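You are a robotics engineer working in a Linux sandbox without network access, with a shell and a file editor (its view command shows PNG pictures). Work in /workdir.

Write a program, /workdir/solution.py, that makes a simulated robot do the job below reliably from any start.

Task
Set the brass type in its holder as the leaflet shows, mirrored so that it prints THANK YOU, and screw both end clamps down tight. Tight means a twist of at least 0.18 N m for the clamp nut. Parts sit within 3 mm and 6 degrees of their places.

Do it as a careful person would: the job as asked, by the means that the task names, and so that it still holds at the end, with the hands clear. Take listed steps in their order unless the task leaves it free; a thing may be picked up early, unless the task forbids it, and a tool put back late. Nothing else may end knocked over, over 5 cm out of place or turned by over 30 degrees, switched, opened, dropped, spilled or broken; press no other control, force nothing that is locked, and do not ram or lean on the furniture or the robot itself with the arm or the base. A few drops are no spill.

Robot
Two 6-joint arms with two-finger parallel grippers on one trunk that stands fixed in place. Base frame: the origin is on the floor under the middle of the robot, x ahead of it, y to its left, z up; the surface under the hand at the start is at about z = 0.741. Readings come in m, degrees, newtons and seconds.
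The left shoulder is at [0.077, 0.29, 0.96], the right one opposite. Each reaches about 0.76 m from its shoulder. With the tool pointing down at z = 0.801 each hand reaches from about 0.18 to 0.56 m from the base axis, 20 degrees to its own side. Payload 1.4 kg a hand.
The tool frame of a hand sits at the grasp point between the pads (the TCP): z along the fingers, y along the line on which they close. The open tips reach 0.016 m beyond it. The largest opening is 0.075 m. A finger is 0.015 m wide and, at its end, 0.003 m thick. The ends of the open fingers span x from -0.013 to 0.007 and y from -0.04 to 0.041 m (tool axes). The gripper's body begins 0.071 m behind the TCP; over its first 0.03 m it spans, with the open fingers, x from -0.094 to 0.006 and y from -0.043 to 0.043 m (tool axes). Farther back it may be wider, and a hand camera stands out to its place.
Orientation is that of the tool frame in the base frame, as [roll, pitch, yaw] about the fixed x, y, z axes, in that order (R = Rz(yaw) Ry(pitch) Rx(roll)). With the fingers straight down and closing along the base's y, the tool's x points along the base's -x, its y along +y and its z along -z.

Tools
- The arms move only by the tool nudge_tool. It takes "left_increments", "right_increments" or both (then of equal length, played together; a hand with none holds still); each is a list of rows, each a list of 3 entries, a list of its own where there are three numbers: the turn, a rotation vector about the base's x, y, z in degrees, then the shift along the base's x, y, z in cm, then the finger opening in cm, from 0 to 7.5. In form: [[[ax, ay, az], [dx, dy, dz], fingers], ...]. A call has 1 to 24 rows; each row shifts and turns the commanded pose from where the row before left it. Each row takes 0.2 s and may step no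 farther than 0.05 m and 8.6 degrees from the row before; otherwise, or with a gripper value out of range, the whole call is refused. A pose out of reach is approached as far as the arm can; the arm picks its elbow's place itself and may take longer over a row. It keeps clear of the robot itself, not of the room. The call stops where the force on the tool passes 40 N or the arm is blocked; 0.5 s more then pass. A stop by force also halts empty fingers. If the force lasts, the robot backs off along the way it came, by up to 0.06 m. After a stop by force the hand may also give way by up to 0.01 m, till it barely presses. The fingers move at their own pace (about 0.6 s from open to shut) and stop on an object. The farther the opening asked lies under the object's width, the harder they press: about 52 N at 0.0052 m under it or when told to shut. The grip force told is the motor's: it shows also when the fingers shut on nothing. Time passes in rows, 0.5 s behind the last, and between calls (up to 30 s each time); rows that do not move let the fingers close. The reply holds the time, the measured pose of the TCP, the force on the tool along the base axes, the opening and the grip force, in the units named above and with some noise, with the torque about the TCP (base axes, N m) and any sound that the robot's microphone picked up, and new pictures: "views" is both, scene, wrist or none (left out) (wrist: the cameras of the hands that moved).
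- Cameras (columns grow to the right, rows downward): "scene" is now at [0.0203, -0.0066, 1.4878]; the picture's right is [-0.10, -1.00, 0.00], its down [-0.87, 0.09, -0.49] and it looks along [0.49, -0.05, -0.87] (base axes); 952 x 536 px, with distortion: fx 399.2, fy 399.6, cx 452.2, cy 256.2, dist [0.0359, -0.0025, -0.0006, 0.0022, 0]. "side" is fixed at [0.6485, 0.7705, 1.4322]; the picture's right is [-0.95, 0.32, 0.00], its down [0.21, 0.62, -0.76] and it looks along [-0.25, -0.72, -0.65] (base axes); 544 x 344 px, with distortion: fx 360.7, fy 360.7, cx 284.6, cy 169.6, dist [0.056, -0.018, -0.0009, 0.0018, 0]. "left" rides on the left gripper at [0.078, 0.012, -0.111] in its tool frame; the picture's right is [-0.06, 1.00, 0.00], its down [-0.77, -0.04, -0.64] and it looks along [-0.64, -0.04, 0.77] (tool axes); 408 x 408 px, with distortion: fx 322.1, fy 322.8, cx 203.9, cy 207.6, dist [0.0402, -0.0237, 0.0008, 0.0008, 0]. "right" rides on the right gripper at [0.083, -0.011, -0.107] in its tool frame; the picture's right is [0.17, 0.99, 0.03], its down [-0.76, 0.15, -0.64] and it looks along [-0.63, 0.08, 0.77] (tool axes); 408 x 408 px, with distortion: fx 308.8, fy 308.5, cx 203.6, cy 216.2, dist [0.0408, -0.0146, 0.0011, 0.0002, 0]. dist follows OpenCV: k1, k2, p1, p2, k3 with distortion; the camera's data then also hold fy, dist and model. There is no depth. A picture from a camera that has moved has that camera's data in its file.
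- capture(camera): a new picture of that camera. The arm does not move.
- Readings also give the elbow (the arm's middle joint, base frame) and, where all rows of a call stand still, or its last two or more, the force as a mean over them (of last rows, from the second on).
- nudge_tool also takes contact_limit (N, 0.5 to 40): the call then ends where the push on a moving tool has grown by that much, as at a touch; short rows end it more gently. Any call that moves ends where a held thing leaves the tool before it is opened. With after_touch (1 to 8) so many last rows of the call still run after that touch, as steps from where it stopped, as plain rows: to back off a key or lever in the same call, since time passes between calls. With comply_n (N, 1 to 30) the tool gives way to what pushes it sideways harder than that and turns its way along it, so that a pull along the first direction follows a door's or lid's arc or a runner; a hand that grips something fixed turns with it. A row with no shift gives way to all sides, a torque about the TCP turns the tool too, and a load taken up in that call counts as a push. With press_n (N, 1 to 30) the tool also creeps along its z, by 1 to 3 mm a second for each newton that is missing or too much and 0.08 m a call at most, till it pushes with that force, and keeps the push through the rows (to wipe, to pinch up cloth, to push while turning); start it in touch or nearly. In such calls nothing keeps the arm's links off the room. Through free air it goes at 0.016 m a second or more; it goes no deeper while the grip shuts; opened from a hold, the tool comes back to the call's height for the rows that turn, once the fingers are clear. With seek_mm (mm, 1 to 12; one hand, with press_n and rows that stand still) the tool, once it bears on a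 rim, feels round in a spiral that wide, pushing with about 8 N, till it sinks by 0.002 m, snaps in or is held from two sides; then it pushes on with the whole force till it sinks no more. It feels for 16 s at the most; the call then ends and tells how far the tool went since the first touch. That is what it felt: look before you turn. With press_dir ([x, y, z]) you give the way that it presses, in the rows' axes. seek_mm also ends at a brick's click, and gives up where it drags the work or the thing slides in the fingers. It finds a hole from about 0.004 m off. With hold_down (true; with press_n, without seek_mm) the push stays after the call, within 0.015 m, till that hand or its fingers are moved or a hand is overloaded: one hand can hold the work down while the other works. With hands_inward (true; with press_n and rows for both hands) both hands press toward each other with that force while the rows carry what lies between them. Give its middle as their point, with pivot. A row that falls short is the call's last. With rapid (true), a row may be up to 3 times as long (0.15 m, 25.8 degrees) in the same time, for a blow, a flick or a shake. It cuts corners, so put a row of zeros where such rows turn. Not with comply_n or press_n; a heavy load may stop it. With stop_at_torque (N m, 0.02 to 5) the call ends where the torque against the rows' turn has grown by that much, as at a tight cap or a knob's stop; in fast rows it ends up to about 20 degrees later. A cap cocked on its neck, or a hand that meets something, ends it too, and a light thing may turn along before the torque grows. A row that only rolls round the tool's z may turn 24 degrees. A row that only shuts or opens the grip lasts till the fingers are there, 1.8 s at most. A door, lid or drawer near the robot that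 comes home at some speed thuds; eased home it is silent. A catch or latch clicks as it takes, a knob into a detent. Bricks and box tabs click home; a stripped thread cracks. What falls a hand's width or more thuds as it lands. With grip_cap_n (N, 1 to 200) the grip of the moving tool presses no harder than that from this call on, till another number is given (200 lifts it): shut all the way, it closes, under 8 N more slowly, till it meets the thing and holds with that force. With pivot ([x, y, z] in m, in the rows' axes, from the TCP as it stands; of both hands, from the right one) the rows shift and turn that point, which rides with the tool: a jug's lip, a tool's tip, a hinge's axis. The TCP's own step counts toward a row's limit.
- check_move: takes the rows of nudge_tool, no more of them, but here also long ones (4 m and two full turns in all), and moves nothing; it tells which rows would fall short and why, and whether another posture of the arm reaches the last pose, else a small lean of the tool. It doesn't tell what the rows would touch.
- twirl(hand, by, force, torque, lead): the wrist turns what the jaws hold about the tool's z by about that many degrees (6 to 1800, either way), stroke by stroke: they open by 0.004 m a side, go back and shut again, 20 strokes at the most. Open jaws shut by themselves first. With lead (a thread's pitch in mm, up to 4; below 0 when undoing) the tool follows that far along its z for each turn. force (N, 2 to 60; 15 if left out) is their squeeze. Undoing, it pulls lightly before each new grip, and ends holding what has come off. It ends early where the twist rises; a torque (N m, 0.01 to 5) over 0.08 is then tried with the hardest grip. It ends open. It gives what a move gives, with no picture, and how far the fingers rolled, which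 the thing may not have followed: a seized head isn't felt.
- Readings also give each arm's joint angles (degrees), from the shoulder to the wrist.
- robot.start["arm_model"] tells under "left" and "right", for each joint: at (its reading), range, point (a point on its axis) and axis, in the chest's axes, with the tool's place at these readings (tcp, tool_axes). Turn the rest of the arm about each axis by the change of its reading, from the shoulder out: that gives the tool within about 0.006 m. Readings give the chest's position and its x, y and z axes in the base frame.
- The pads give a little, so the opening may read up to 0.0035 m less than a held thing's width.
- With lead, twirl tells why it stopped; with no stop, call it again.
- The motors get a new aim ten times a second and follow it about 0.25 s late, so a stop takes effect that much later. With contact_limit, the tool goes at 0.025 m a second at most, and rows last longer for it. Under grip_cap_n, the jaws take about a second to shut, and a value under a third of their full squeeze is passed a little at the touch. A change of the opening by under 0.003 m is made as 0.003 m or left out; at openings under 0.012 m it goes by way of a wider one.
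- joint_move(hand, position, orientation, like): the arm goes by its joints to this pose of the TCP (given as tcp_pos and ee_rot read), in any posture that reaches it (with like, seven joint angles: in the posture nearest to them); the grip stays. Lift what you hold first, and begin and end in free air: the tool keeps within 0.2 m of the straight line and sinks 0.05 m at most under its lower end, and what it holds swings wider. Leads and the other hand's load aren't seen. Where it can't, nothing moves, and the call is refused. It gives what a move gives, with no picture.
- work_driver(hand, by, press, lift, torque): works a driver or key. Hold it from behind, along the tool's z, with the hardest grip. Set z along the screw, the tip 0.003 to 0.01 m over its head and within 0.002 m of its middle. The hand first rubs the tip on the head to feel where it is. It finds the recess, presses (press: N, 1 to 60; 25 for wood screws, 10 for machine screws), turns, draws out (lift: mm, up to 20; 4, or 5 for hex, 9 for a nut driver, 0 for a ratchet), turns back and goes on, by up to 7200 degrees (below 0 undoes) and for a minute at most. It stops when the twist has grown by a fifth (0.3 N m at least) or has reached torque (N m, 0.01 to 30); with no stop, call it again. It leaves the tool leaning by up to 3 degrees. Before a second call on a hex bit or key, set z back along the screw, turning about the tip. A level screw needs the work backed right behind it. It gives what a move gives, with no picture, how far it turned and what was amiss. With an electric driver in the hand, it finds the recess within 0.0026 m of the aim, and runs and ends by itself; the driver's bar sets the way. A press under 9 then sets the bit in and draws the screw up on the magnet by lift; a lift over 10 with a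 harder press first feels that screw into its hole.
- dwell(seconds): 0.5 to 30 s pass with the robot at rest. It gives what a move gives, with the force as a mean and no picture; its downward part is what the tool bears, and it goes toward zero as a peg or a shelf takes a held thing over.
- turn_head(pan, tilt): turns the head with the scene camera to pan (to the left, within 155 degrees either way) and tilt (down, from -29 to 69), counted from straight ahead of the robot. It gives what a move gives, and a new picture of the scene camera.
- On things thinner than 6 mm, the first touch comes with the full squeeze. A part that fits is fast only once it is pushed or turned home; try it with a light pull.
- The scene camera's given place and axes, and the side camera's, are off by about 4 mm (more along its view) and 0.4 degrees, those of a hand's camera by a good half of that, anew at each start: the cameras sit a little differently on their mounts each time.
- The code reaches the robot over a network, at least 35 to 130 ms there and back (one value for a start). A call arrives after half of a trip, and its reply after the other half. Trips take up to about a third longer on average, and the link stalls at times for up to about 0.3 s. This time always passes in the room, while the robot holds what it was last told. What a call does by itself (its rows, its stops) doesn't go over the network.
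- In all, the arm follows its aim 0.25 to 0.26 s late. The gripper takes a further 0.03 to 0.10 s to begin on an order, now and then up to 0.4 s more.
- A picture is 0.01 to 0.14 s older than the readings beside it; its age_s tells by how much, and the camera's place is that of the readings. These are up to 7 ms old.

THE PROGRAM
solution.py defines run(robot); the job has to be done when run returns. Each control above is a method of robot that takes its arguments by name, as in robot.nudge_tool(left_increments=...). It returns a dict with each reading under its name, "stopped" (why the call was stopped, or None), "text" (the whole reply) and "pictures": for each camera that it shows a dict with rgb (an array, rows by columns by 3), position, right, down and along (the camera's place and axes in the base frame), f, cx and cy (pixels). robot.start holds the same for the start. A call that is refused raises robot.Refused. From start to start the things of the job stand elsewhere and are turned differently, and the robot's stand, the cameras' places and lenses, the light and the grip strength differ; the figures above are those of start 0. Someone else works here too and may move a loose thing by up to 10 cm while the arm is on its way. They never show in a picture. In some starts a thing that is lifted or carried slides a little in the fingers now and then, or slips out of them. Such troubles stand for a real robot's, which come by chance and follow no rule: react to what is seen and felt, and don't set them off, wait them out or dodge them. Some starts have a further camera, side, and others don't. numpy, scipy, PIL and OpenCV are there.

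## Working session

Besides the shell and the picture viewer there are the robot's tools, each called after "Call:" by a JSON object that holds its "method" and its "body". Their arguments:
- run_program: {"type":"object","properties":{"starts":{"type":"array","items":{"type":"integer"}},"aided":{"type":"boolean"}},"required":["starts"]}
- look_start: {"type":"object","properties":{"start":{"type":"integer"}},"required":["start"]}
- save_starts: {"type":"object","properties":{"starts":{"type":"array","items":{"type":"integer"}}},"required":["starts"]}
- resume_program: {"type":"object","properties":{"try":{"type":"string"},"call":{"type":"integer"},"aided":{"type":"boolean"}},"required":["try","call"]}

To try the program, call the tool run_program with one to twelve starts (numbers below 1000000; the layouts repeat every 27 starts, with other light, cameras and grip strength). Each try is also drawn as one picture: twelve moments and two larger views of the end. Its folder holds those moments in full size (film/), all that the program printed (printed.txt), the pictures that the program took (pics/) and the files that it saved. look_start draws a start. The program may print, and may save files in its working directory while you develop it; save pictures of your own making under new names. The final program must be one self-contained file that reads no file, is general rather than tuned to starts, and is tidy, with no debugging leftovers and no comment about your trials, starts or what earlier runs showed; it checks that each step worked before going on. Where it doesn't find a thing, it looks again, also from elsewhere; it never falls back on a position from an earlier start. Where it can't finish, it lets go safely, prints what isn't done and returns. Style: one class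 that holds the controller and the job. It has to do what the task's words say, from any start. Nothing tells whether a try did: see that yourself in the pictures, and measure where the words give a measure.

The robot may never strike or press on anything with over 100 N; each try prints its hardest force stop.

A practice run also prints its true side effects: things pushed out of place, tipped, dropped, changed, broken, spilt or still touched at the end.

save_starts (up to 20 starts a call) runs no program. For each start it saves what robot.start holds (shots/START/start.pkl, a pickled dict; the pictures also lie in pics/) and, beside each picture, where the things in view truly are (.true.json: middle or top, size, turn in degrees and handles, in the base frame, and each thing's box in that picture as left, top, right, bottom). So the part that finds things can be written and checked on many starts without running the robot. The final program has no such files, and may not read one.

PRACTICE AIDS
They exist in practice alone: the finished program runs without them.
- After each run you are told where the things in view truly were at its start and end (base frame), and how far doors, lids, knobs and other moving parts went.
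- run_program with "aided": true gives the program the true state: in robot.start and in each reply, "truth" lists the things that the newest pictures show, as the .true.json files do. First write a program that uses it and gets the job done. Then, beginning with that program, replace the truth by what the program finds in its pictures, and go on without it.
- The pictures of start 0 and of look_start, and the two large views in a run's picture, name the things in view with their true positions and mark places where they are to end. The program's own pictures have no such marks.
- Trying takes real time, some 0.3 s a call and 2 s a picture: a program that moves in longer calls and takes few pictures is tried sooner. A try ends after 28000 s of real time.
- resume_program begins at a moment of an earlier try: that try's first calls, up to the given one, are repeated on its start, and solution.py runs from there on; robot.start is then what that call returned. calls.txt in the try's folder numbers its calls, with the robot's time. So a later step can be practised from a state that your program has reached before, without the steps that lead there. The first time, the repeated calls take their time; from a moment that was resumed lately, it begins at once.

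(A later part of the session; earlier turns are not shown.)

```bash
cd /workdir; cat src/64_look.py src/66_plan.py
```

```text
    # ------------------------------------------------------------ looking

    def look(self, arm):
        """A new picture of the hand's camera; while the fingers are empty they tell where the camera sits."""
        view = make_view(self.call("capture", camera=arm.hand)["pictures"][arm.hand])
        if arm.mount is None:
            arm.mount = inverse(view.pose) @ arm.reading
        if arm.held is None and np.trace(arm.mount_spread[:3, :3]) > (0.2 * MM) ** 2:
            fit = fit_shape(view, finger_shape(arm.width), arm.mount, arm.mount_spread)
            self.say("    mount", round(fit.share, 2), between(arm.mount, fit.pose) * U6)
            if fit.share > 0.6:
                arm.mount = fit.pose
                arm.mount_spread = np.linalg.inv(np.linalg.inv(arm.mount_spread) + blunted(fit, 0.2 * MM, 0.5 * DEG))
        view.blockers = hand_solids(arm.mount, arm.width)
        view.slots, view.camera = arm.slots, lambda mean: self.tool(arm, mean) @ inverse(arm.mount)
        return view

    def look_with_head(self, pan, tilt):
        for arm in self.arms:
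            self.park(arm)
        view = make_view(self.call("turn_head", pan=pan, tilt=tilt)["pictures"]["scene"])
        view.slots, view.camera = self.head_slots, lambda mean: view.pose @ screw(mean[self.head_slots])
        return view

    def sight(self, view, slots, place):
        """How a thing's pose in the camera's frame follows from the unknowns, and which of them matter."""
        return lambda mean: inverse(view.camera(mean)) @ place(mean), np.r_[view.slots, self.bench_slot, slots]

    def screens(self, view, but=None):
        """The solids of the parts, in the camera's frame."""
        places = [(part, self.place_of(part)) for part in self.lying() if part.name]
        places += [(arm.held, self.tool(arm) @ arm.grip) for arm in self.arms if arm.held]
        local = inverse(view.camera(self.belief.mean))
        return [(local @ place, SHAPES[part.name].solids[0]) for part, place in places if part is not but]

    def see_holder(self, view):
        predict, slots = self.sight(view, self.holder_slots, self.holder)
        (guess, spread), screens = foresee(self.belief, predict, slots), self.screens(view)
        if in_sight(view, apply(guess, HOLDER.edges[:, :3]), screens).sum() < 40:
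            return False
        fit = fit_holder(view, guess, spread, screens)
        self.note("holder", fit, guess, view)
        return fit.share > 0.6 and assimilate(self.belief, predict, slots, fit.pose, blunted(fit, 0.15 * MM, 0.15 * DEG))

    def accept(self, view, part, fit):
        predict, slots = self.sight(view, part.slots, lambda mean: self.place_of(part, mean))
        turn = np.array([2, 2, 1e4 if part.name == "nut" else 0.5]) * DEG
        return fit.share > 0.6 and assimilate(self.belief, predict, slots, fit.pose, blunted(fit, 0.2 * MM, turn, 0.008))

    def track(self, view, part):
        """Refines the place of a part that should be just where it was."""
        guess, spread = foresee(self.belief, *self.sight(view, part.slots, lambda mean: self.place_of(part, mean)))
        screens = self.screens(view, part)
        screens += [(inverse(view.camera(self.belief.mean)) @ self.holder(), planes) for planes in HOLDER.solids[1:]]
        fit = fit_shape(view, SHAPES[part.name], guess, spread + ROUGH / 4, screens)
        self.note("track " + part.name, fit, guess, view)
        return self.accept(view, part, fit)

    def search(self, view, part):
        """Looks for a part all round its place, and lays what is amiss to the part rather than to the arm."""
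        camera, place, offsets = view.camera(self.belief.mean), self.place_of(part), (-8 * MM, 0, 8 * MM)
        fit = max((fit_shape(view, SHAPES[part.name], inverse(camera) @ shifted(place, shift), ROUGH)
                   for shift in corners(offsets, offsets, (0,))), key=lambda fit: fit.share)
        self.note("search " + part.name, fit, inverse(camera) @ place, view)
        if fit.share < 0.72:
            return False
        self.relocate(part.slots, place, 12 * MM, 5 * DEG, 4 * MM)
        return self.accept(view, part, fit)

    def spot(self, arm, part):
        """Looks at a part that the hand is about to touch; a stretched arm is less sure of where it is."""
        view = self.look(arm)
        if arm.joints[2] < STRETCHED:
            return self.search(view, part) or self.track(view, part)
        return self.track(view, part) or self.search(view, part)

    def recognise(self, view, part):
        """Looks for a part near its place, however it is turned; one without a name gets it from the picture."""
        camera = view.camera(self.belief.mean)
        middle = inverse(camera) @ pose(self.middle_of(part))
        found = suggestions(view, middle, 16 * MM, [part.name] if part.name else SHAPES)
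        fits = [(fit_shape(view, SHAPES[name], guess, ROUGH), score, name) for score, name, guess in found]
        self.say("   recognise", self.place_of(part)[:2, 3] * 1e3, [(n, round(s, 2), round(f.share, 2)) for f, s, n in fits])
        fits = [entry for entry in fits if entry[0].share > 0.62]
        if not fits:
            return False
        fit, _, name = max(fits, key=lambda entry: entry[0].share / 2 + entry[1])
        place = camera @ fit.pose
        if any(other.name and other is not part and np.linalg.norm((self.place_of(other) - place)[:3, 3]) < 10 * MM
               for other in self.lying()):
            return False
        part.name = name
        self.relocate(part.slots, place, 20 * MM, 10 * DEG)
        self.note("recognise " + name, fit, fit.pose, view)
        return self.accept(view, part, fit)

    def see_grip(self, arm, view):
        """Checks how the held part sits in the fingers; only a clear change from its last look counts as a slide."""
        axes, outline = np.kron(np.eye(2), arm.grip[:3, :3]), SHAPES[arm.held.name]
        fit = fit_shape(view, outline, arm.look, axes.T @ np.diag(GRIP_SIGMA ** 2) @ axes)
        self.note("grip", fit, arm.look, view)
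        before, now = (project(view, apply(place, outline.box[1::2])) for place in (arm.look, fit.pose))
        if fit.share > 0.6 and np.linalg.norm(now - before, axis=1).mean() > 1:
            self.say("   SLID", between(arm.look, fit.pose) * U6)
            arm.grip, arm.look = arm.grip @ inverse(arm.look) @ fit.pose, fit.pose
        return fit.share > 0.6

    def learn_grip(self, arm, part):
        """Sees how a part that still stands on its ground sits in the closed fingers."""
        place, outline = self.place_of(part), SHAPES[part.name]
        arm.held, arm.grip = part, squeezed(part.name, inverse(self.tool(arm)) @ place)
        axes, view = np.kron(np.eye(2), arm.grip[:3, :3]), self.look(arm)
        fit = fit_shape(view, outline, arm.mount @ arm.grip, 4 * axes.T @ np.diag(GRIP_SIGMA ** 2) @ axes)
        self.note("grip", fit, arm.mount @ arm.grip, view)
        arm.look, top = fit.pose, outline.box[1, 2] * EZ
        arm.grip = shifted(arm.grip, apply(inverse(arm.mount) @ fit.pose, top) - apply(arm.grip, top))
        self.ground(arm, place[2, 3])
        return fit.share > 0.6

    def ground(self, arm, height):
        """Moves the held part's estimate along the line of sight, where pictures tell little, to a known height."""
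        place = self.tool(arm) @ arm.grip
        sight = apply(place, SHAPES[arm.held.name].box[1, 2] * EZ) - (self.tool(arm) @ inverse(arm.mount))[:3, 3]
        sight[2] = min(sight[2], -0.7 * np.linalg.norm(sight[:2]))
        arm.grip = inverse(self.tool(arm)) @ shifted(place, sight / sight[2] * (height - place[2, 3]))

    def vantages(self, arm, point):
        """Poses from which the hand's camera sees a point of the bench well, the best first."""
        bearing, reach = polar_of(arm.chain, pose(point))[:2]
        for heading in np.array([0, 45, -45]) * DEG:
            for back, lean in itertools.product((0, 0.03, 0.06, 0.1), np.array([0, 15, 28, 40]) * DEG):
                tool = polar_pose(arm.chain, bearing, max(reach, 0.24) - back, self.bench() + TRAVEL_HEIGHT, heading, lean)
                joints = self.joints_for(arm, tool)
                if freedom(arm.chain, joints) > 6 * DEG and self.headroom(arm, tool, joints) > 25 * MM:
                    yield tool
                    break

    def views(self, part):
        """Pictures of a part by the nearer hand's camera, from one side after another."""
        point = self.place_of(part)[:3, 3]
        arm = self.arms[int(point[1] < 0)]
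        self.use(arm)
        for tool in self.vantages(arm, point):
            self.travel(arm, tool, 50 * MM)
            view = self.look(arm)
            self.see_holder(view)
            yield view

    def inspect(self, part):
        """Looks at a thing till it is recognised."""
        return any(self.recognise(view, part) or part.name and self.track(view, part) for view in self.views(part))

    def chart(self, view):
        """Charts the cards from a picture of the head and gives the places of things that are not yet known."""
        camera = view.camera(self.belief.mean)
        bench, eye = bench_map(view, camera, self.bench() + PLATE_THICKNESS), camera[:3, 3]
        bodies = [apply(self.holder(), corners((-length, length), (-width, width), (-PLATE_THICKNESS, top)))
                  for _, _, length, width, _, top in PLANS["holder"][:2]]
        covered = np.max([silhouette(bench, eye, body) for body in bodies], 0)
        for part in self.lying():
            cells = silhouette(bench, eye, apply(self.place_of(part), SHAPES[part.name or "nut"].box))
            self.say("    fit odd", part.name, bench.odd[cells > 0].mean())
            if bench.odd[cells > 0].mean() < 0.15:
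                self.forget(part)
            else:
                covered |= cells
        big, tall = tall_things(bench, covered)
        if self.room is None:
            self.room = MAP_STEP * cv2.distanceTransform(1 - tall * (bench.points[..., 0] > 0.56), cv2.DIST_L2, 5)
        self.note_chart(bench, covered, big, tall)
        return loose_things(bench, covered, big)

    def find_holder(self):
        for direction in HEAD_DIRECTIONS:
            view = self.look_with_head(*direction)
            guess = guess_holder(bench_map(view, view.pose, self.bench() + PLATE_THICKNESS))
            if guess is not None:
                self.relocate(self.holder_slots, guess, 8 * MM, 3 * DEG)
                if self.see_holder(view):
                    self.chart(view)
                    return
        raise Setback("the holder was not found")

    def calibrate(self, arm):
        """Learns where the arm truly is by looking at the holder from several sides."""
        self.use(arm)
        self.look(arm)
        seen = 0
        for along, height, heading in ((0.06, 0.15, 0), (0.1, 0.12, 60), (0, 0.1, -50), (0.08, 0.09, -70), (0.1, 0.13, 20)):
            bearing, reach = polar_of(arm.chain, self.holder() @ pose(-arm.side * along * EX))[:2]
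            lean = np.interp(reach, (0.42, 0.52), (0, 22 * DEG))
            self.travel(arm, polar_pose(arm.chain, bearing, min(reach, 0.5), self.bench() + height, arm.side * heading * DEG, lean), 50 * MM)
            seen += self.see_holder(self.look(arm))
            if seen == 3:
                return
        raise Setback(f"the {arm.hand} hand's camera did not find the holder")

    def missing(self):
        names = [part.name for part in self.parts]
        return [name for name in dict.fromkeys(STOCK) if names.count(name) < STOCK.count(name)]

    def survey(self):
        """Finds the parts that are missing: the head shows where something lies, and a hand's camera what it is."""
        self.parts = [part for part in self.parts if part.name]
        for radius, direction in itertools.product((0.47, 0.8), HEAD_DIRECTIONS):
            places = [place for place in self.chart(self.look_with_head(*direction))
                      if np.linalg.norm(place - self.holder()[:3, 3]) < radius]
            strangers = [Record(name=None, level=0.0, slots=add_unknowns(self.belief, [*place[:2], 0, 0], np.zeros(4)))
                         for place in sorted(places, key=lambda place: (place[1] > 0, abs(place[1])))]
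            self.parts += strangers
            for part in strangers:
                known = [ground_plan(other.name, self.place_of(other)) for other in self.lying() if other.name]
                if not self.missing() or any(gap_to(plan, self.middle_of(part)[None]) < 4 * MM for plan in known):
                    self.forget(part)
                else:
                    self.inspect(part)
            if not self.missing() and not any(part.name for part in strangers):
                return

    def forget(self, part):
        self.parts = [other for other in self.parts if other is not part]

    # ------------------------------------------------------------ planning

    def effort(self, arm, tool, lean):
        """How awkward a pose of the tool is for the arm; endless if it cannot get there and up again."""
        joints = self.joints_for(arm, tool)
        spare = freedom(arm.chain, joints)
        if spare < 3 * DEG or freedom(arm.chain, self.joints_for(arm, self.raised(tool))) < 2 * DEG \
                or self.headroom(arm, tool, joints) < 6 * MM:
            return np.inf
        return (((lean - 15 * DEG) / (15 * DEG)) ** 2 + (max(60 * DEG - joints[2], 0) / (14 * DEG)) ** 2
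                + (max(10 * DEG - spare, 0) / (4 * DEG)) ** 2)

    def elbowroom(self, tool, hand, plan):
        """The distance from the points of a hand to the things of a ground plan; none if they near the bench."""
        points, floor = apply(tool, hand), self.bench()
        height = points[:, 2].min() - floor
        return min(gap_to(plan, points[points[:, 2] < floor + 50 * MM]), height + 3 * MM) if height > 2 * MM else 0.0

    def efforts(self, part, place, headings, offsets, margin):
        """The effort of each grasp of a part in this place, by arm, heading, lean and offset."""
        table, plan = np.full((len(self.arms), len(HEADINGS), len(LEANS), len(offsets)), np.inf), self.obstacles(part)
        plan = plan[np.linalg.norm(plan[:, :2] - place[:2, 3], axis=1) < 0.22 + plan[:, 2]]
        for (a, arm), h, (l, lean) in itertools.product(enumerate(self.arms), np.flatnonzero(headings), enumerate(LEANS)):
            hand = hand_skin(arm.mount, span(part.name, HEADINGS[h]), opening_for(part.name, HEADINGS[h]))
            for o, offset in enumerate(offsets):
                tool = place @ grasp_pose(part.name, HEADINGS[h], lean, offset)
                effort = self.effort(arm, tool, lean) if o == 0 or lean > 45 * DEG else effort
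                room = self.elbowroom(tool, hand, plan) if effort < np.inf else 0.0
                if room > margin:
                    table[a, h, l, o] = effort + abs(offset) / (8 * MM) + 1.5 * np.exp((margin - room) / (1.5 * MM))
        return table

    def stages(self, part):
        """Free spots of the bench where a part can be put down to be taken anew."""
        plan, spots = self.obstacles(part), corners(np.arange(0.28, 0.5, 0.02), np.arange(-0.4, 0.41, 0.02), (self.bench(),))
        spots = spots[[gap_to(plan, spot[None]) > (58 if part.name == "clamp" else 42) * MM for spot in spots]]
        return [spots[np.linalg.norm(spots[:, :2] - stage, axis=1).argmin()] for stage in STAGES] if len(spots) else []

    def plan(self, part, goal, at_once=True):
        """The part's next move: to the goal or, if no grasp suits both places, to a spot from which one does."""
        skew = np.abs([heading - squared(part.name, heading) for heading in HEADINGS])
        square = np.round([squared(part.name, heading) / HEADINGS[1] for heading in HEADINGS]).astype(int)
        narrow = np.array([span(part.name, heading) < 0.055 for heading in HEADINGS])
        across = (np.abs(np.sin(HEADINGS)) < 0.01) | (part.name == "nut")
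        offsets = OFFSETS[:1] if part.name == "nut" else OFFSETS
        taking = 0.4 * self.efforts(part, self.place_of(part), narrow & (skew < 31 * DEG), offsets, 2.5 * MM)
        taking += (skew[:, None, None] / (12 * DEG)) ** 2
        setting = self.efforts(part, goal, across, offsets, 1.2 * MM)
        sweeps = clockwise_room(setting)
        if part.name == "nut":
            setting += (150 * DEG / (sweeps + DEG)) ** 2
        alike = range(0, 24, 1 if part.name == "nut" else 12 if part.name in REVERSIBLE else 24)

        def option(table, place, turn, onward, final):
            total = taking + table[:, (square + turn) % 24]
            a, h, l, o = np.unravel_index(total.argmin(), total.shape)
            return Record(effort=total.min() + onward, arm=self.arms[a], heading=HEADINGS[h], lean=LEANS[l],
                          offset=OFFSETS[o], place=place @ upright(0, HEADINGS[turn]), turn=HEADINGS[turn], final=final,
                          sweep=sweeps[a, (square[h] + turn) % 24, l, o])

        options = [option(setting, goal, turn, 0, True) for turn in alike if at_once]
        if min((choice.effort for choice in options), default=np.inf) > setting.min() + 2.5:
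            for spot in self.stages(part):
                table = 0.4 * self.efforts(part, pose(spot), narrow | True, OFFSETS[:1], 5 * MM)
                for turn in range(24):
                    onward = min((np.roll(table, twin - turn, 1) + setting).min() for twin in alike)
                    options.append(option(table, pose(spot), turn, 2.5 + min(onward, 50), False))
        best = min(options, key=lambda choice: choice.effort, default=None)
        return best if best and best.effort < np.inf else None

    def plan_sweep(self, part):
        """A push with the shut fingers' flank, which reaches farther than a grasp, that brings a part nearer."""
        middle, plan, options = self.middle_of(part), self.obstacles(part), []
        body = apply(self.place_of(part), SHAPES[part.name].box)
        for arm, side, angle, bank in itertools.product(self.arms, (-1, 1), np.arange(40, 121, 10) * DEG, SWEEP_BANKS):
            heading = polar_of(arm.chain, pose(middle))[0] - side * angle
            touch, hand = sweep_pose(body, heading, side * bank), hand_skin(arm.mount, 0)
            way = touch[:3, 0]
            for length in np.arange(-10, 81, 10) * MM:
                tool = shifted(touch, length * way)
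                if self.effort(arm, tool, bank) == np.inf or self.elbowroom(tool, hand, plan) < 5 * MM \
                        or length > 0 and gap_to(plan, body + length * way) < 15 * MM:
                    break
                options.append(Record(gain=self.remoteness(middle) - self.remoteness(middle + length * way), arm=arm,
                                      start=shifted(touch, -10 * MM * way), end=tool, shift=length * way))
        return max((option for option in options if option.gain > 12 * MM), key=lambda option: option.gain, default=None)

    def plan_strokes(self, step):
        """The grasp of a nut on its stud from which it can be turned farthest in one stroke."""
        efforts = self.efforts(step.part, self.seat(step), HEADINGS >= 0, OFFSETS[:1], 1.5 * MM)
        sweeps = clockwise_room(np.where(efforts < 25, efforts, np.inf))
        if not sweeps.any():
            raise Setback("there is no room to turn the nut")
        a, h, l, o = np.unravel_index((sweeps - 0.3 * np.abs(LEANS - 15 * DEG)[:, None]).argmax(), sweeps.shape)
        return Record(arm=self.arms[a], heading=HEADINGS[h], lean=LEANS[l], sweep=sweeps[a, h, l, o])
```

```bash
cd /workdir; cat src/68_job.py src/90_run.py; cat dev/build.py dev/ed.py
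```

```text
    # ------------------------------------------------------------ handling a part

    def confirm(self, arm, part):
        if not self.spot(arm, part):
            self.forget(part)
            raise Setback(f"the {part.name} is not where it was")

    def pick(self, part, move):
        """Comes down on the part by steps, with a look at each, grips it and lifts it."""
        arm, grasp = move.arm, grasp_pose(part.name, move.heading, move.lean, move.offset)
        self.say("MOVE", part.name, move.arm.hand, move.heading / DEG, move.lean / DEG, move.offset * 1e3, move.final, move.effort)
        self.use(arm)
        self.travel(arm, shifted(self.place_of(part) @ grasp, 30 * MM * EZ), opening_for(part.name, move.heading))
        self.confirm(arm, part)
        self.glide(arm, shifted(self.place_of(part) @ grasp, 7 * MM * EZ), 0.2)
        self.spot(arm, part)
        self.lower(arm, self.place_of(part) @ grasp)
        self.say("  grasp error", between(self.place_of(part) @ grasp, self.tool(arm)) * U6)
        self.set_fingers(arm, 0)
        self.say("  width", arm.width * 1e3, span(part.name, squared(part.name, move.heading)) * 1e3)
        if not -3 * MM < arm.width - span(part.name, squared(part.name, move.heading)) < 1 * MM:
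            raise Setback(f"the {part.name} was not gripped")
        self.learn_grip(arm, part)
        self.say("  moved by closing", self.offset(arm, self.place_of(part)) * U6)
        self.glide(arm, self.raised(self.tool(arm)))

    def carried(self, arm, place):
        """The tool's pose that puts the held part in this place."""
        return place @ inverse(arm.grip)

    def offset(self, arm, place):
        """How far the held part is from this place, in the place's axes."""
        return between(place, self.tool(arm) @ arm.grip)

    def steer(self, arm, place):
        self.lower(arm, self.carried(arm, place), arm.grip[:3, 3])

    def touch_down(self, arm, place):
        """Lowers the held part on to the place till something bears it; gives its offset from there."""
        self.steer(arm, shifted(place, -7 * MM * EZ))
        self.say("  touched down", self.offset(arm, place) * U6)
        return self.offset(arm, place)

    def ease(self, arm):
        """Takes the strain off the joints, so that the hand does not spring away when it opens."""
        self.drive(arm, [arm.joints + (arm.command - arm.joints).clip(*arm.lag[::-1])])

    def open_up(self, arm):
        self.ease(arm)
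        arm.held = None
        self.set_fingers(arm, arm.width + 12 * MM)

    def let_go(self, arm, level):
        """Leaves the held part standing on this level above the bench; True if it is then seen there."""
        part, place = arm.held, self.tool(arm) @ arm.grip
        part.level = level
        self.relocate(part.slots, place, 1.5 * MM, 3 * DEG)
        self.open_up(arm)
        self.glide(arm, shifted(self.tool(arm), 30 * MM * EZ), 0.2)
        view = self.look(arm)
        self.see_holder(view)
        if self.track(view, part) or self.inspect(part):
            return True
        self.forget(part)
        return False

    def check_approach(self, arm):
        view = self.look(arm)
        self.see_grip(arm, view)
        self.see_holder(view)

    def put_down(self, arm, place):
        self.travel(arm, self.carried(arm, shifted(place, 25 * MM * EZ)))
        self.check_approach(arm)
        self.glide(arm, self.carried(arm, shifted(place, 2 * MM * EZ)), 0.15)
        self.touch_down(arm, place)
        self.let_go(arm, 0.0)

    def sweep(self, part, move):
        """Pushes a part along the bench and sees where it has got to."""
        arm, planned = move.arm, self.middle_of(part)
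        self.say("SWEEP", part.name, arm.hand, polar_of(arm.chain, move.start) * [1 / DEG, 1e3, 1e3, 1 / DEG, 1 / DEG, 1 / DEG], move.shift * 1e3, move.gain * 1e3)
        self.use(arm)
        self.travel(arm, shifted(move.start, 30 * MM * EZ), 0)
        self.confirm(arm, part)
        self.glide(arm, shifted(move.start, self.middle_of(part) - planned + 5 * MM * EZ), 0.2)
        self.spot(arm, part)
        start, end = (shifted(tool, self.middle_of(part) - planned) for tool in (move.start, move.end))
        self.lower(arm, start)
        self.glide(arm, end, 0.12)
        self.say("  swept", mismatch(end, self.tool(arm)) * U6)
        self.glide(arm, shifted(end, -8 * MM * unit(move.shift)), 0.12)
        self.belief.mean[part.slots[:2]] += move.shift[:2]
        if not self.inspect(part):
            self.forget(part)

    def seat(self, step, back=0.0, height=0.0, turn=0.0):
        """A step's seat, or a place to its left and above it."""
        return self.holder() @ shifted(step.seat, (-back, 0, height)) @ upright(0, turn)

    def come_over(self, arm, step, turn):
        """Brings the held part from well above its seat past its neighbour's top and down to the rim."""
        above, near = (self.seat(step, step.way_in, height - step.seat[2, 3], turn) for height in (46 * MM, 30 * MM))
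        self.travel(arm, self.carried(arm, above))
        self.check_approach(arm)
        self.glide(arm, self.carried(arm, near), 0.15)
        self.check_approach(arm)
        self.say("  over", self.offset(arm, self.seat(step, turn=turn)) * U6)
        for height in (25 * MM, 19.5 * MM) if step.way_in else ():
            self.steer(arm, self.seat(step, step.way_in, height, turn))
        self.steer(arm, self.seat(step, step.way_in / 4, step.rim + 1.5 * MM, turn))

    def insert(self, step, move):
        """Sets the held type or clamp down in its seat, and tries anew whenever it lands on a rim or beside its place."""
        arm, part, inside = move.arm, move.arm.held, False
        for attempt in range(10):
            if inside:
                self.follow(arm, [self.carried(arm, self.seat(step, -step.snug, height, move.turn)) for height in (7 * MM, 5 * MM)], 0.1)
            else:
                self.come_over(arm, step, move.turn)
            inside = self.touch_down(arm, self.seat(step, -step.snug, 0, move.turn))[2] < 3 * MM
            if not inside:
                continue
            self.ease(arm)
            self.check_approach(arm)
            self.say("  eased", self.offset(arm, self.seat(step)) * U6)
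            self.ground(arm, self.seat(step)[2, 3])
            self.say("  grounded", self.offset(arm, self.seat(step)) * U6)
            if abs(self.offset(arm, self.seat(step, -step.snug))[0]) < (1.2 + 0.15 * attempt) * MM:
                if self.let_go(arm, PLATE_THICKNESS + BEVEL) and self.sits(step, part):
                    step.part = part
                return
        raise Setback(f"the {step.name} did not go into its seat")

    def sits(self, step, part, tolerance=2.5 * MM):
        error = between(self.seat(step), self.place_of(part))
        self.say("SITS", part.name, error * U6)
        turn = 0 if part.name == "nut" else wrap(error[5], np.pi if part.name in REVERSIBLE else 2 * np.pi)
        return np.linalg.norm(error[:3]) < tolerance and abs(turn) < 5 * DEG

    # ------------------------------------------------------------ the nuts

    def stroke(self, arm, step, tool, sweep):
        """Turns the gripped nut clockwise from this pose of the tool; True once it is tight."""
        def along(angle):
            return shifted(turned(tool, -angle * EZ, self.seat(step)[:3, 3]), -angle * THREAD_LEAD * EZ)

        def progress():
            return sweep / 2 - mismatch(along(sweep / 2), self.tool(arm))[5]

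        for _ in range(10):
            angles = np.linspace(progress(), sweep, 30)[1:]
            if angles[0] > sweep - 5 * DEG or self.follow(arm, [along(a) for a in angles], 0.8, stop_at_torque=SNUG_TORQUE):
                break
            twists = []
            for angle in np.arange(progress(), sweep, 3 * DEG)[1:]:
                self.drive(arm, [self.joints_for(arm, along(angle))] * 2)
                twists.append(arm.torque[2])
                self.say("   twist", (step.turned + angle) / DEG, (angle - progress()) / DEG, arm.torque * 100, arm.force)
                if any(len(twists) >= count and min(twists[-count:]) > least for count, least in TIGHT):
                    self.say("TIGHT", (step.turned + progress()) / DEG, np.array(twists) * 100)
                    return True
                if len(twists) > 1 and max(twists[-2:]) < 0.14:
                    break
        step.turned += progress()
        self.say("  stroke", step.turned / DEG, mismatch(along(sweep), self.tool(arm)) * U6, arm.torque[2], arm.width * 1e3)
        return False

    def start_nut(self, step, move):
        """Sets the held nut on its stud and turns it till a light pull shows that the thread has taken it."""
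        arm, nut = move.arm, move.arm.held
        for _ in range(8):
            self.come_over(arm, step, move.turn)
            if np.linalg.norm(self.touch_down(arm, self.seat(step, 0, step.rim, move.turn))[:2]) > 1.5 * MM:
                continue
            step.turned = 0.0
            self.stroke(arm, step, self.carried(arm, self.seat(step, 0, step.rim - 3 * MM, move.turn)), move.sweep)
            before = self.tool(arm)
            self.glide(arm, shifted(before, 9 * MM * EZ), 0.1)
            self.say("  pulled", mismatch(before, self.tool(arm)) * U6, arm.force)
            if self.tool(arm)[2, 3] < before[2, 3] + 4 * MM:
                step.part, nut.level = nut, PLATE_THICKNESS + step.seat[2, 3]
                self.relocate(nut.slots, self.seat(step), 1 * MM, np.pi)
                self.open_up(arm)
                return
        raise Setback("the thread did not take the nut")

    def tighten(self, step):
        """Screws the started nut down, stroke by stroke."""
        move = self.plan_strokes(step)
        arm, grasp = move.arm, grasp_pose("nut", move.heading, move.lean, 0)
        self.say("STROKES", arm.hand, move.heading / DEG, move.lean / DEG, move.sweep / DEG)

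        def grasping(turn=0.0):
            return self.seat(step, 0, max(THREAD_LENGTH - step.turned * THREAD_LEAD, 0) + 0.5 * MM, turn) @ grasp

        self.use(arm)
        self.travel(arm, shifted(grasping(), 15 * MM * EZ), opening_for("nut", 0))
        self.see_holder(self.look(arm))
        self.glide(arm, grasping(), 0.15)
        for count in range(int(1.5 * THREAD_LENGTH / THREAD_LEAD / move.sweep)):
            self.say("  regrip", mismatch(grasping(), self.tool(arm)) * U6)
            self.set_fingers(arm, 0)
            if not -3 * MM < arm.width - 2 * NUT_RADIUS < 1 * MM:
                raise Setback("the nut was not gripped")
            tight = self.stroke(arm, step, grasping(), move.sweep)
            self.open_up(arm)
            if tight:
                return
            if count % 3 == 1:
                self.see_holder(self.look(arm))
            self.follow(arm, [grasping(turn) for turn in np.linspace(-move.sweep, 0, 30)[1:]])
        raise Setback("the nut did not get tight")

    # ------------------------------------------------------------ the job

    def loose(self):
        return [part for part in self.lying() if part.name and all(part is not step.part for step in self.steps)]

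    def free_hands(self):
        """Puts down what a hand still holds and opens its fingers."""
        for arm in self.arms:
            if arm.held and arm.width > 8 * MM:
                place = self.tool(arm) @ arm.grip
                spot = min(self.stages(arm.held), key=lambda spot: np.linalg.norm(spot - place[:3, 3]))
                self.put_down(arm, upright(spot, yaw_of(place)))
            elif arm.opening == 0:
                self.forget(arm.held)
                self.open_up(arm)

    def set_aside(self, part):
        """Moves a part to a free spot near the robot; False if it cannot be gripped where it is."""
        move = self.plan(part, self.seat([step for step in self.steps if step.name == part.name][-1]), at_once=False)
        if move:
            self.pick(part, move)
            self.put_down(move.arm, move.place)
        return bool(move)

    def get_at(self, part):
        """Pushes a part that cannot be gripped nearer, or else takes its nearest neighbour away."""
        middle = self.middle_of(part)
        move = self.plan_sweep(part) if self.remoteness(middle) > FAR else None
        others = {np.linalg.norm(self.middle_of(other) - middle): other for other in self.loose()}
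        if move:
            self.sweep(part, move)
        elif not any(self.set_aside(others[distance]) for distance in sorted(others) if 0 < distance < 0.2):
            self.forget(part)
            raise Setback(f"there is no way to grip the {part.name}")

    def gather(self):
        """Brings one of the far parts nearer; True if none is left."""
        if self.missing():
            self.survey()
        part = min((part for part in self.loose() if self.remoteness(self.middle_of(part)) > FAR),
                   key=lambda part: self.remoteness(self.middle_of(part)), default=None)
        if part and not self.set_aside(part):
            self.get_at(part)
        return part is None

    def advance(self, step):
        """Makes the next move of a step; True once the step is done."""
        if step.part is None:
            if all(part.name != step.name for part in self.loose()):
                self.survey()
            moves = [(part, self.plan(part, self.seat(step))) for part in self.loose() if part.name == step.name]
            if not moves:
                raise Setback(f"the {step.name} was not found")
            part, move = min(moves, key=lambda pair: pair[1].effort if pair[1] else np.inf)
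            if move is None:
                return self.get_at(part)
            self.pick(part, move)
            if not move.final:
                return self.put_down(move.arm, move.place)
            (self.start_nut if step.name == "nut" else self.insert)(step, move)
        if step.part and step.name == "nut":
            self.tighten(step)
        return step.part is not None

    def persist(self, action, *arguments):
        """Repeats an action, beginning anew after each setback, till it tells that it is done."""
        setbacks = 0
        for _ in range(24):
            self.checkpoint(action.__name__ + " " + " ".join(step.name for step in arguments))
            try:
                self.free_hands()
                if action(*arguments):
                    return True
            except (Setback, self.robot.Refused) as setback:
                self.say("SETBACK", setback)
                print(f"Setback: {setback}")
                setbacks += 1
                if setbacks == 10:
                    break
        return False

    def prepare(self):
        if self.room is None:
            self.find_holder()
        for arm in self.arms:
            self.calibrate(arm)
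        return True

    def proofread(self):
        """Looks the finished row over; a step whose part has left its seat no longer counts as done."""
        for step in self.steps:
            part = step.part
            self.relocate(part.slots, self.place_of(part), 1.5 * MM, 3 * DEG)
            step.done = any(self.track(view, part) and self.sits(step, part, 3 * MM) for view in self.views(part))
        return True

    def stand_back(self):
        for arm in self.arms:
            self.park(arm)
        return True

    def work(self):
        if self.persist(self.prepare):
            self.persist(self.gather)
            for step in self.steps:
                step.done = step.done or self.persist(self.advance, step)
                if not step.done:
                    break
            else:
                self.persist(self.proofread)
        self.persist(self.stand_back)
        undone = [step.name for step in self.steps if not step.done]
        print("Not done: " + ", ".join(undone) if undone else "The type is set and both clamps are tight.")


def run(robot):
    Typesetter(robot).work()
import glob,sys,re
s=''.join(open(f).read() for f in sorted(glob.glob('/workdir/src/*.py')))
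res=[a[7:] for a in sys.argv if a.startswith('resume=')]; sys.argv=[a for a in sys.argv if not a.startswith('resume=')]
if res:
    import base64
    run,n=res[0].split(':'); s+='\nRESUME=%r\n'%base64.b64encode(open(f'/workdir/runs/{run}/cp{n}.pkl','rb').read())
if len(sys.argv)>1:
    s=s.replace('share=float(np.average(found, weights=edges[:, 7])))','share=float(np.average(found, weights=edges[:, 7])), debug=(edges, pixels, normals, offsets, weights))')
    s+='\n\n'+open('/workdir/dev/logger.py').read()+''.join('\n'+open(f).read() for f in sys.argv[1:] if f!='-')
else:
    s=''.join(l for l in s.splitlines(True) if not re.match(r'\s*self\.(note\w*|say|checkpoint)\(',l))
compile(s,'solution.py','exec')
open('/workdir/solution.py','w').write(s)
import glob
def F(n): return glob.glob(f'/workdir/src/{n}_*')[0]
def sub(n,a,b):
    s=open(F(n)).read(); assert s.count(a)>=1,(n,a); open(F(n),'w').write(s.replace(a,b))
def cut(n,a,b,new):
    s=open(F(n)).read(); i=s.index(a); j=s.index(b,i) if b else len(s); open(F(n),'w').write(s[:i]+new+s[j:])
```

```bash
cd /workdir; cat dev/logger.py dev/check.py dev/cp.py dev/m_fit.py dev/m3.py; ls runs | tail -20; ls runs/037_start47 | head -30; nproc; df -h . | tail -1
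```

```text
import pickle,traceback,copy,time
np.set_printoptions(precision=1,suppress=True,linewidth=220)
U6=np.array([1e3]*3+[1/DEG]*3)
def tname(t):
    n=t['name']; return 'nut' if 'nut' in n else 'clamp' if 'clamp' in n else 'heart' if 'heart' in n else n.split()[1].upper() if 'letter' in n else None
class Logged(Typesetter):
    def __init__(s,robot):
        s.log=[]; s.n=0; s.notes=open('notes.txt','w'); s.t=0; s.truth=[]; s.t0=time.time(); s.npic=0
        s.rec('start',{},robot.start); s.robot=robot
        if 'RESUME' not in globals(): super().__init__(robot)
        g=globals(); fs,fh=fit_shape,fit_holder; names={id(v):k for k,v in SHAPES.items()}
        def fs2(view,outline,guess,spread,blockers=()):
            if id(outline) in names: s.log[-1].setdefault('args',[]).append((names[id(outline)],guess,spread,[*view.blockers,*blockers]))
            return fs(view,outline,guess,spread,blockers)
        def fh2(view,guess,spread,blockers):
            s.log[-1].setdefault('args',[]).append(('holder',guess,spread,[*view.blockers,*blockers])); return fh(view,guess,spread,blockers)
        g['fit_shape'],g['fit_holder']=fs2,fh2; am=assimilate
        def am2(*a,**k):
            ok=am(*a,**k)
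            if not ok: s.say('GATED')
            return ok
        g['assimilate']=am2
    def say(s,*a): print(f'[{s.n}]',*(round(float(x),2) if isinstance(x,(float,np.floating)) else x for x in a),file=s.notes,flush=True)
    def rec(s,name,kw,r):
        d={k:v for k,v in r.items() if k!='pictures'}
        d['pictures']={c:{k:v for k,v in p.items() if k!='rgb'} for c,p in r['pictures'].items()}
        s.npic+=len(d['pictures'])
        if r.get('truth') and d['pictures']: s.truth=r['truth']
        s.log.append(dict(n=s.n,name=name,kw=kw,r=d,fits=[])); s.t=r.get('t',s.t)
        for l in r.get('text','').splitlines():
            if any(w in l.lower() for w in ('sound','heard','short','thud','crack','click')): s.say('TEXT',l[:200])
    def call(s,control,**kw):
        s.n+=1; r=super().call(control,**kw); s.rec(control,kw,r)
        s.log[-1]['q']={a.hand:a.joints.copy() for a in s.arms}; s.log[-1]['tool']={a.hand:s.tool(a) for a in s.arms}
        return r
    def drive(s,arm,commands,*a,**k):
        try: return super().drive(arm,commands,*a,**k)
        finally: s.log[-1]['cmd']={a.hand:a.command.copy() for a in s.arms}; s.log[-1]['hand']=arm.hand
    def note(s,tag,fit,guess,view):
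        s.say('    fit',tag,f'{fit.share:.2f}',fit.count,between(guess,fit.pose)*U6)
        if fit.count: s.log[-1]['fits'].append(dict(tag=tag,pose=fit.pose,px=project(view,apply(fit.pose,fit.debug[0][:,:3])).astype(np.float32),w=fit.debug[4].astype(np.float32),share=fit.share,guess=guess))
        s.log[-1]['camera']=view.camera(s.belief.mean); s.log[-1]['mount']={a.hand:a.mount for a in s.arms}; s.log[-1]['holder']=s.holder(); s.log[-1]['width']={a.hand:a.width for a in s.arms}
    def note_chart(s,b,covered,big,tall):
        im=b.image[:,:,::-1].clip(0,255).astype(np.uint8).copy(); im[big>0,0]=255; im[tall>0,2]=255; im[tall>0,1]//=2; im[covered>0,2]=200
        for p in loose_things(b,covered,big): r,c=map_cells(p); cv2.circle(im,(int(c),int(r)),10,(255,0,255),1)
        cv2.imwrite(f'chart{s.n}.png',im.transpose(1,0,2)[::-1,::-1])
    def checkpoint(s,tag):
        keep={k:v for k,v in vars(s).items() if k not in ('robot','log','notes','t0','npic')}
        pickle.dump(keep,open(f'cp{s.n}.pkl','wb')); s.say('CHECKPOINT',tag)
    def prepare(s):
        return 'RESUME' in globals() or super().prepare()
    def restore(s):
        import base64
        vars(s).update(pickle.loads(base64.b64decode(RESUME))); s.log[0]['n']=s.n
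    def save(s):
        pickle.dump(s.log,open('log.pkl','wb')); print(f'calls {s.n} pics {s.npic} t {s.t:.0f} real {time.time()-s.t0:.0f} cpu {time.process_time():.0f}')
JOB=Logged
def run(robot):
    j=JOB(robot)
    if 'RESUME' in globals(): j.restore()
    try: j.work()
    except Exception: print(traceback.format_exc()[-700:])
    finally: j.save()
from core import *
np.set_printoptions(precision=1,suppress=True,linewidth=200)
def report(T):
    nuts=[t for t in T if tname(t)=='nut']; d={tname(t):t for t in T}
    if len(nuts)<2 or 'T' not in d: return 'incomplete truth'
    a,b=(np.array(t['centre'][:2]) for t in nuts)
    if np.linalg.norm(a-d['T']['centre'][:2])>np.linalg.norm(b-d['T']['centre'][:2]): a,b=b,a; nuts=nuts[::-1]
    H=upright([*(a+b)/2,0],np.arctan2(*(a-b)[::-1])); out=[f'studs {np.linalg.norm(a-b)*1e3:.1f} nutyaw',*[round(wrap(t['yaw']*DEG-yaw_of(H))/DEG) for t in nuts]]
    for s in leaflet():
        if s.name=='nut': continue
        e=min((between(H@s.seat,tpose(t,BEVEL)) for t in T if tname(t)==s.name),key=lambda e:abs(e[0]))
        out.append(f"{s.name[:2]}({e[0]*1e3:.1f},{e[1]*1e3:.1f},{wrap(e[5],np.pi if s.name in REVERSIBLE else 2*np.pi)/DEG:.0f})")
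    return ' '.join(map(str,out))
if __name__=='__main__':
  for r in sorted(glob.glob('/workdir/runs/'+sys.argv[1]+'*')):
    L=pickle.load(open(r+'/log.pkl','rb'))
    print(r.split('/')[-1],report(L[-1]['r'].get('truth',[])))
import glob,re,sys,time,pickle
src=''.join(open(f).read() for f in sorted(glob.glob('/workdir/src/*.py')))
exec(''.join(l for l in src.splitlines(True) if not re.match(r'\s*self\.(note\w*|say|checkpoint)\(',l)))
np.set_printoptions(precision=3,suppress=True,linewidth=200)
def load(run,n):
    s=Typesetter.__new__(Typesetter); vars(s).update(pickle.load(open(f'/workdir/runs/{run}/cp{n}.pkl','rb'))); return s
from core import *
np.set_printoptions(precision=2,linewidth=220)
R=pickle.load(open('mdata.pkl','rb'))
def hyst(H,w):
    h=H[0].copy(); out=[]
    for m in H: h=np.clip(h,m-w,m+w); out.append((m-h)/w)
    return np.array(out)
def frames(ch,q):
    T=np.eye(4); P=[];A=[]
    for ax,p,a in zip(ch.axes,ch.points,q-ch.zero):
        P.append(apply(T,p)); A.append(T[:3,:3]@ax); T=turned(T,A[-1]*a,P[-1])
    return np.array(P),np.array(A),T@ch.tool
def load(ch,q):
    P,A,T=frames(ch,q); ms=[(1,(P[1]+P[2])/2,1.2),(2,(P[2]+P[3])/2,.8),(3,P[4],.4),(4,P[5],.4),(5,apply(T,[0,0,-.11]),.6),(5,apply(T,[.06,0,-.12]),.1)]
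    return np.array([sum(np.cross(c-P[j],-9.8*m*EZ)@A[j] for k,c,m in ms if k>=j) for j in range(6)])
for v in R.values():
    S={h:hyst(v['hist'][h],.19*DEG) for h in v['C']}
    for d in v['D']: d['s']=S[d['h']][d['k']]; d['g']=load(v['C'][d['h']],d['q']); d['e']=(d['c']-d['m'])/DEG
Q0=np.array([.4,.8,1.3,.8,1.57,0])
def tw(d):
    R=d['T'][:3,:3]; return d['Jc']@np.kron(np.eye(2),R)
TERMS=dict(
 back=lambda d:d['Jq']*d['s']*.1*DEG,
 gain=lambda d:d['Jq']*(d['q']-Q0)*.01,
 gain2=lambda d:d['Jq']*(d['q']-Q0)**2*.01,
 sin=lambda d:np.c_[d['Jq']*np.sin(d['q']),d['Jq']*np.cos(d['q'])]*.01,
 flex=lambda d:d['Jq']*d['g']*np.array([0,.1,.1,.5,.5,2])*DEG,
 gback=lambda d:d['Jq']*np.tanh(d['g']/.05)*np.array([0,0,0,.1,.1,.1])*DEG,
 err=lambda d:d['Jq']*d['e']*.1*DEG,
 tpos=lambda d:tw(d)[:,:3]*MM, trot=lambda d:tw(d)[:,3:]*.3*DEG, brot=lambda d:d['Jc'][:,3:]*.5*DEG,
)
def fit(v,terms,play=PLAY_SIZE,sel=lambda d:True,fixed=None):
    rows=[]
    for d in v['D']:
        if not sel(d): continue
        J=np.hstack([d['Js']*ARM_SIGMA[:5],d['Jq']*ARM_SIGMA[5:11]]+[TERMS[t](d) for t in terms]); o=0 if d['h']=='left' else 11
        r=d['r']-np.c_[d['Js'],d['Jq']]@v['x'][o:o+11]+(fixed(d) if fixed else 0)
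        Jp=d['Jq']*play; W=np.linalg.inv(np.linalg.cholesky(np.eye(len(r))+Jp@Jp.T))
        rows.append((W@np.c_[J*(o==0),J*(o>0),d['Jh']*[.01,.01,.01,.05]],W@r))
    J=np.vstack([a for a,b in rows]); r=np.concatenate([b for a,b in rows]); A=J.T@J+np.eye(J.shape[1]); x=-np.linalg.solve(A,J.T@r)
    chi=((r+J@x)**2).sum()+x@x; n=(len(x)-4)//2
    return chi+np.linalg.slogdet(A)[1],chi/len(rows),x[:n],x[n:2*n],[((b+a@x)**2).sum() for a,b in rows]
if __name__=='__main__':
    base=sys.argv[1].split('+') if len(sys.argv)>1 else []
    B={k:fit(v,base) for k,v in R.items()}; print('base chi/view',np.array([b[1] for b in B.values()]).round(1))
    for t in TERMS:
        if t in base: continue
        F={k:fit(v,base+[t]) for k,v in R.items()}; g=np.array([B[k][0]-F[k][0] for k in R]); n=TERMS[t](R['037_start54']['D'][0]).shape[1]
        X=np.array([F[k][i][-n:] for k in R for i in (2,3)])
        print(t,'median gain',np.median(g).round(),'147:',round(B['037_start147'][0]-F['037_start147'][0]),'mean',X.mean(0),'std',X.std(0),'147r',F['037_start147'][3][-n:])
from m_fit import *
from scipy.optimize import least_squares
np.set_printoptions(precision=1)
def thin(v,hand):
    seen=[]; out=[]
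    for d in v['D']:
        if d['h']==hand and not any(np.abs(d['q']-q).max()<2.5*DEG for q in seen): seen.append(d['q']); out.append(d)
    return out
def run(k,hand,nk=6):
    v=R[k]; ch=v['C'][hand]; D=thin(v,hand); o=11*(hand=='right'); knots=np.array([25,32,39,46,53,60,70])*DEG
    for d in D: Jp=d['Jq']*PLAY_SIZE; d['W']=np.linalg.inv(np.linalg.cholesky(np.eye(len(d['r']))+Jp@Jp.T))
    def res(x):
        a=x[:11]*ARM_SIGMA[:11]; out=[x[:15],x[15:]*.5]
        for d in D:
            kk=np.interp(d['q'][2],knots,np.r_[x[15:],0])
            out.append(d['W']@(d['r']+np.c_[d['Js'],d['Jq']]@(a-v['x'][o:o+11])+d['Jh']@(x[11:15]*[.003,.003,.001,.01])-d['Jc'][:,:3]@a[:3]*kk))
        return np.concatenate(out)
    s=least_squares(res,np.zeros(21)); a=s.x[:11]*ARM_SIGMA[:11]
    print(k,hand,len(D),round(2*s.cost/len(D),1),a*np.array([1e3]*3+[1/DEG]*8),'lost%',(s.x[15:]*100).round(),'min elbow',round(min(d['q'][2] for d in D)/DEG))
for k,h in (('037_start147','right'),('037_start147','left'),('036_start120','right'),('036_start39','left'),('037_start53','right'),('032_start38','right'),('034_start46','left'),('032_start30','left'),('032_start30','right'),('032_start28','right'),('032_start31','right'),('036_start88','right'),('037_start68','right')): run(k,h)
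035_start39
035_start61
035_start66
036_start120
036_start39
036_start62
036_start88
036_start93
037_start115
037_start147
037_start47
037_start49
037_start50
037_start51
037_start52
037_start53
037_start54
037_start55
037_start68
037_start89
calls.txt
chart1000.png
chart1001.png
chart1002.png
chart1003.png
chart1004.png
chart1005.png
chart1006.png
chart1007.png
chart1008.png
chart1009.png
chart1010.png
chart1011.png
chart1012.png
chart1013.png
chart1014.png
chart1015.png
chart1016.png
chart1017.png
chart1018.png
chart22.png
chart3.png
chart51.png
chart56.png
chart57.png
chart58.png
chart59.png
chart60.png
chart61.png
chart939.png
2
/dev/vda        252G  4.6G   77G   6% /
```

```bash
cd /workdir; python3 dev/build.py; grep -v "fit \|lower" runs/037_start47/notes.txt | head -50; ls runs/037_start47/pics | head; python3 - <<'E'
import cv2,numpy as np
ims=[cv2.imread(f'/workdir/runs/037_start47/chart{n}.png') for n in (3,56,57,58)]
cv2.imwrite('/tmp/m.png',np.vstack([np.hstack(ims[:2]),np.hstack(ims[2:])]))
E
```

```text
[0] CHECKPOINT prepare 
[4]     mount 0.99 [-0.9 -1.4 -2.8  0.  -0.   0. ]
[6]     mount 1.0 [-0.1 -0.   0.2 -0.  -0.   0. ]
[8]     mount 0.97 [ 0.  0. -0.  0. -0.  0.]
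[10]     mount 1.0 [-0.  0.  0. -0. -0.  0.]
[13]     mount 1.0 [0.1 0.8 1.7 0.  0.  0. ]
[15]     mount 0.98 [-0.1  0.   0.1 -0.   0.  -0. ]
[17]     mount 0.99 [-0. -0. -0. -0.  0.  0.]
[19]     mount 1.0 [-0.  0. -0.  0. -0. -0.]
[19] CHECKPOINT gather 
[24]     mount 1.0 [ 0.   0.   0.1  0.  -0.   0. ]
[24]    recognise [338. -48.] [('N', 1.04, 0.88)]
[26]     mount 0.98 [-0.  0.  0.  0. -0.  0.]
[26]    recognise [444. -96.] [('A', 1.08, 0.89)]
[28]    recognise [ 496. -180.] [('nut', 0.93, 0.98)]
[30]    recognise [ 350. -204.] [('U', 1.04, 0.95)]
[32]    recognise [ 456. -308.] [('T', 1.05, 0.87)]
[36]     mount 0.94 [-0. -0. -0. -0. -0.  0.]
[36]    recognise [560.   2.] [('nut', 0.93, 1.0)]
[38]     mount 1.0 [ 0.  0.  0.  0. -0. -0.]
[38]    recognise [534.  80.] [('clamp', 0.9, 0.97)]
[40]    recognise [338. 134.] [('clamp', 0.89, 0.93)]
[42]    recognise [494. 226.] [('heart', 1.08, 0.92)]
[44]    recognise [450. 268.] [('K', 1.06, 0.92)]
[46]    recognise [524. 320.] [('Y', 1.06, 0.93)]
[48]    recognise [446. 488.] [('H', 1.04, 0.96)]
[53]    recognise [488. 342.] [('K', 1.06, 0.92)]
[61] CHECKPOINT advance clamp
[61] MOVE clamp right 180.0 15.0 0.0 True 0.33
[74]   grasp error [ 0.2 -0.6  1.8  0.3 -0.4 -0.2]
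[75]   width 20.1 20.7
[76]   moved by closing [-0.4  0.9  0.   0.4  0.   0.1]
[82]   over [ 0.5 -1.8 27.4 -0.4  0.1  0.1]
[109]   touched down [-0.2  0.4 -1.4  0.3  0.7 -0.1]
[111]   eased [-1.  -0.2 -1.1  0.3  0.7 -0.1]
[111]   grounded [ 0.3 -0.1  0.   0.3  0.7 -0.1]
[120]   touched down [-0.1  0.9  0.   0.1  0.2 -0.1]
[122]   eased [-0.9  0.1  0.1  0.1  0.1  0. ]
[122]   grounded [-1.1  0.   0.   0.1  0.1  0. ]
[126] SITS clamp [-0.9  0.3  0.   0.   0.   1.4]
[126] CHECKPOINT advance nut
[126] MOVE nut right 120.0 15.0 0.0 True 1.17
[138]   grasp error [ 0.1  1.   2.1  0.  -0.1 -0. ]
[139]   width 24.3 25.4
[140]   moved by closing [-0.6 -0.3  0.   0.  -0.  -0. ]
[146]   over [-1.4  1.  17.8  0.1  0.3  0.3]
[158]   touched down [ 1.3 -0.3  0.4 -0.3 -0.4  0.1]
[160]   stroke 194.43 [-0.2  0.5  3.1 -0.1 -0.5  0.6] 0.06 24.0
[161]   pulled [ 0.  -0.1  1.7 -0.1  0.  -0.3] [ 5.3  3.1 -4.3]
[163] STROKES right 210.0 15.0 195.0
000_left.json
000_left.png
000_right.json
000_right.png
000_scene.json
000_scene.png
000_side.json
000_side.png
003_scene.json
003_scene.png
```

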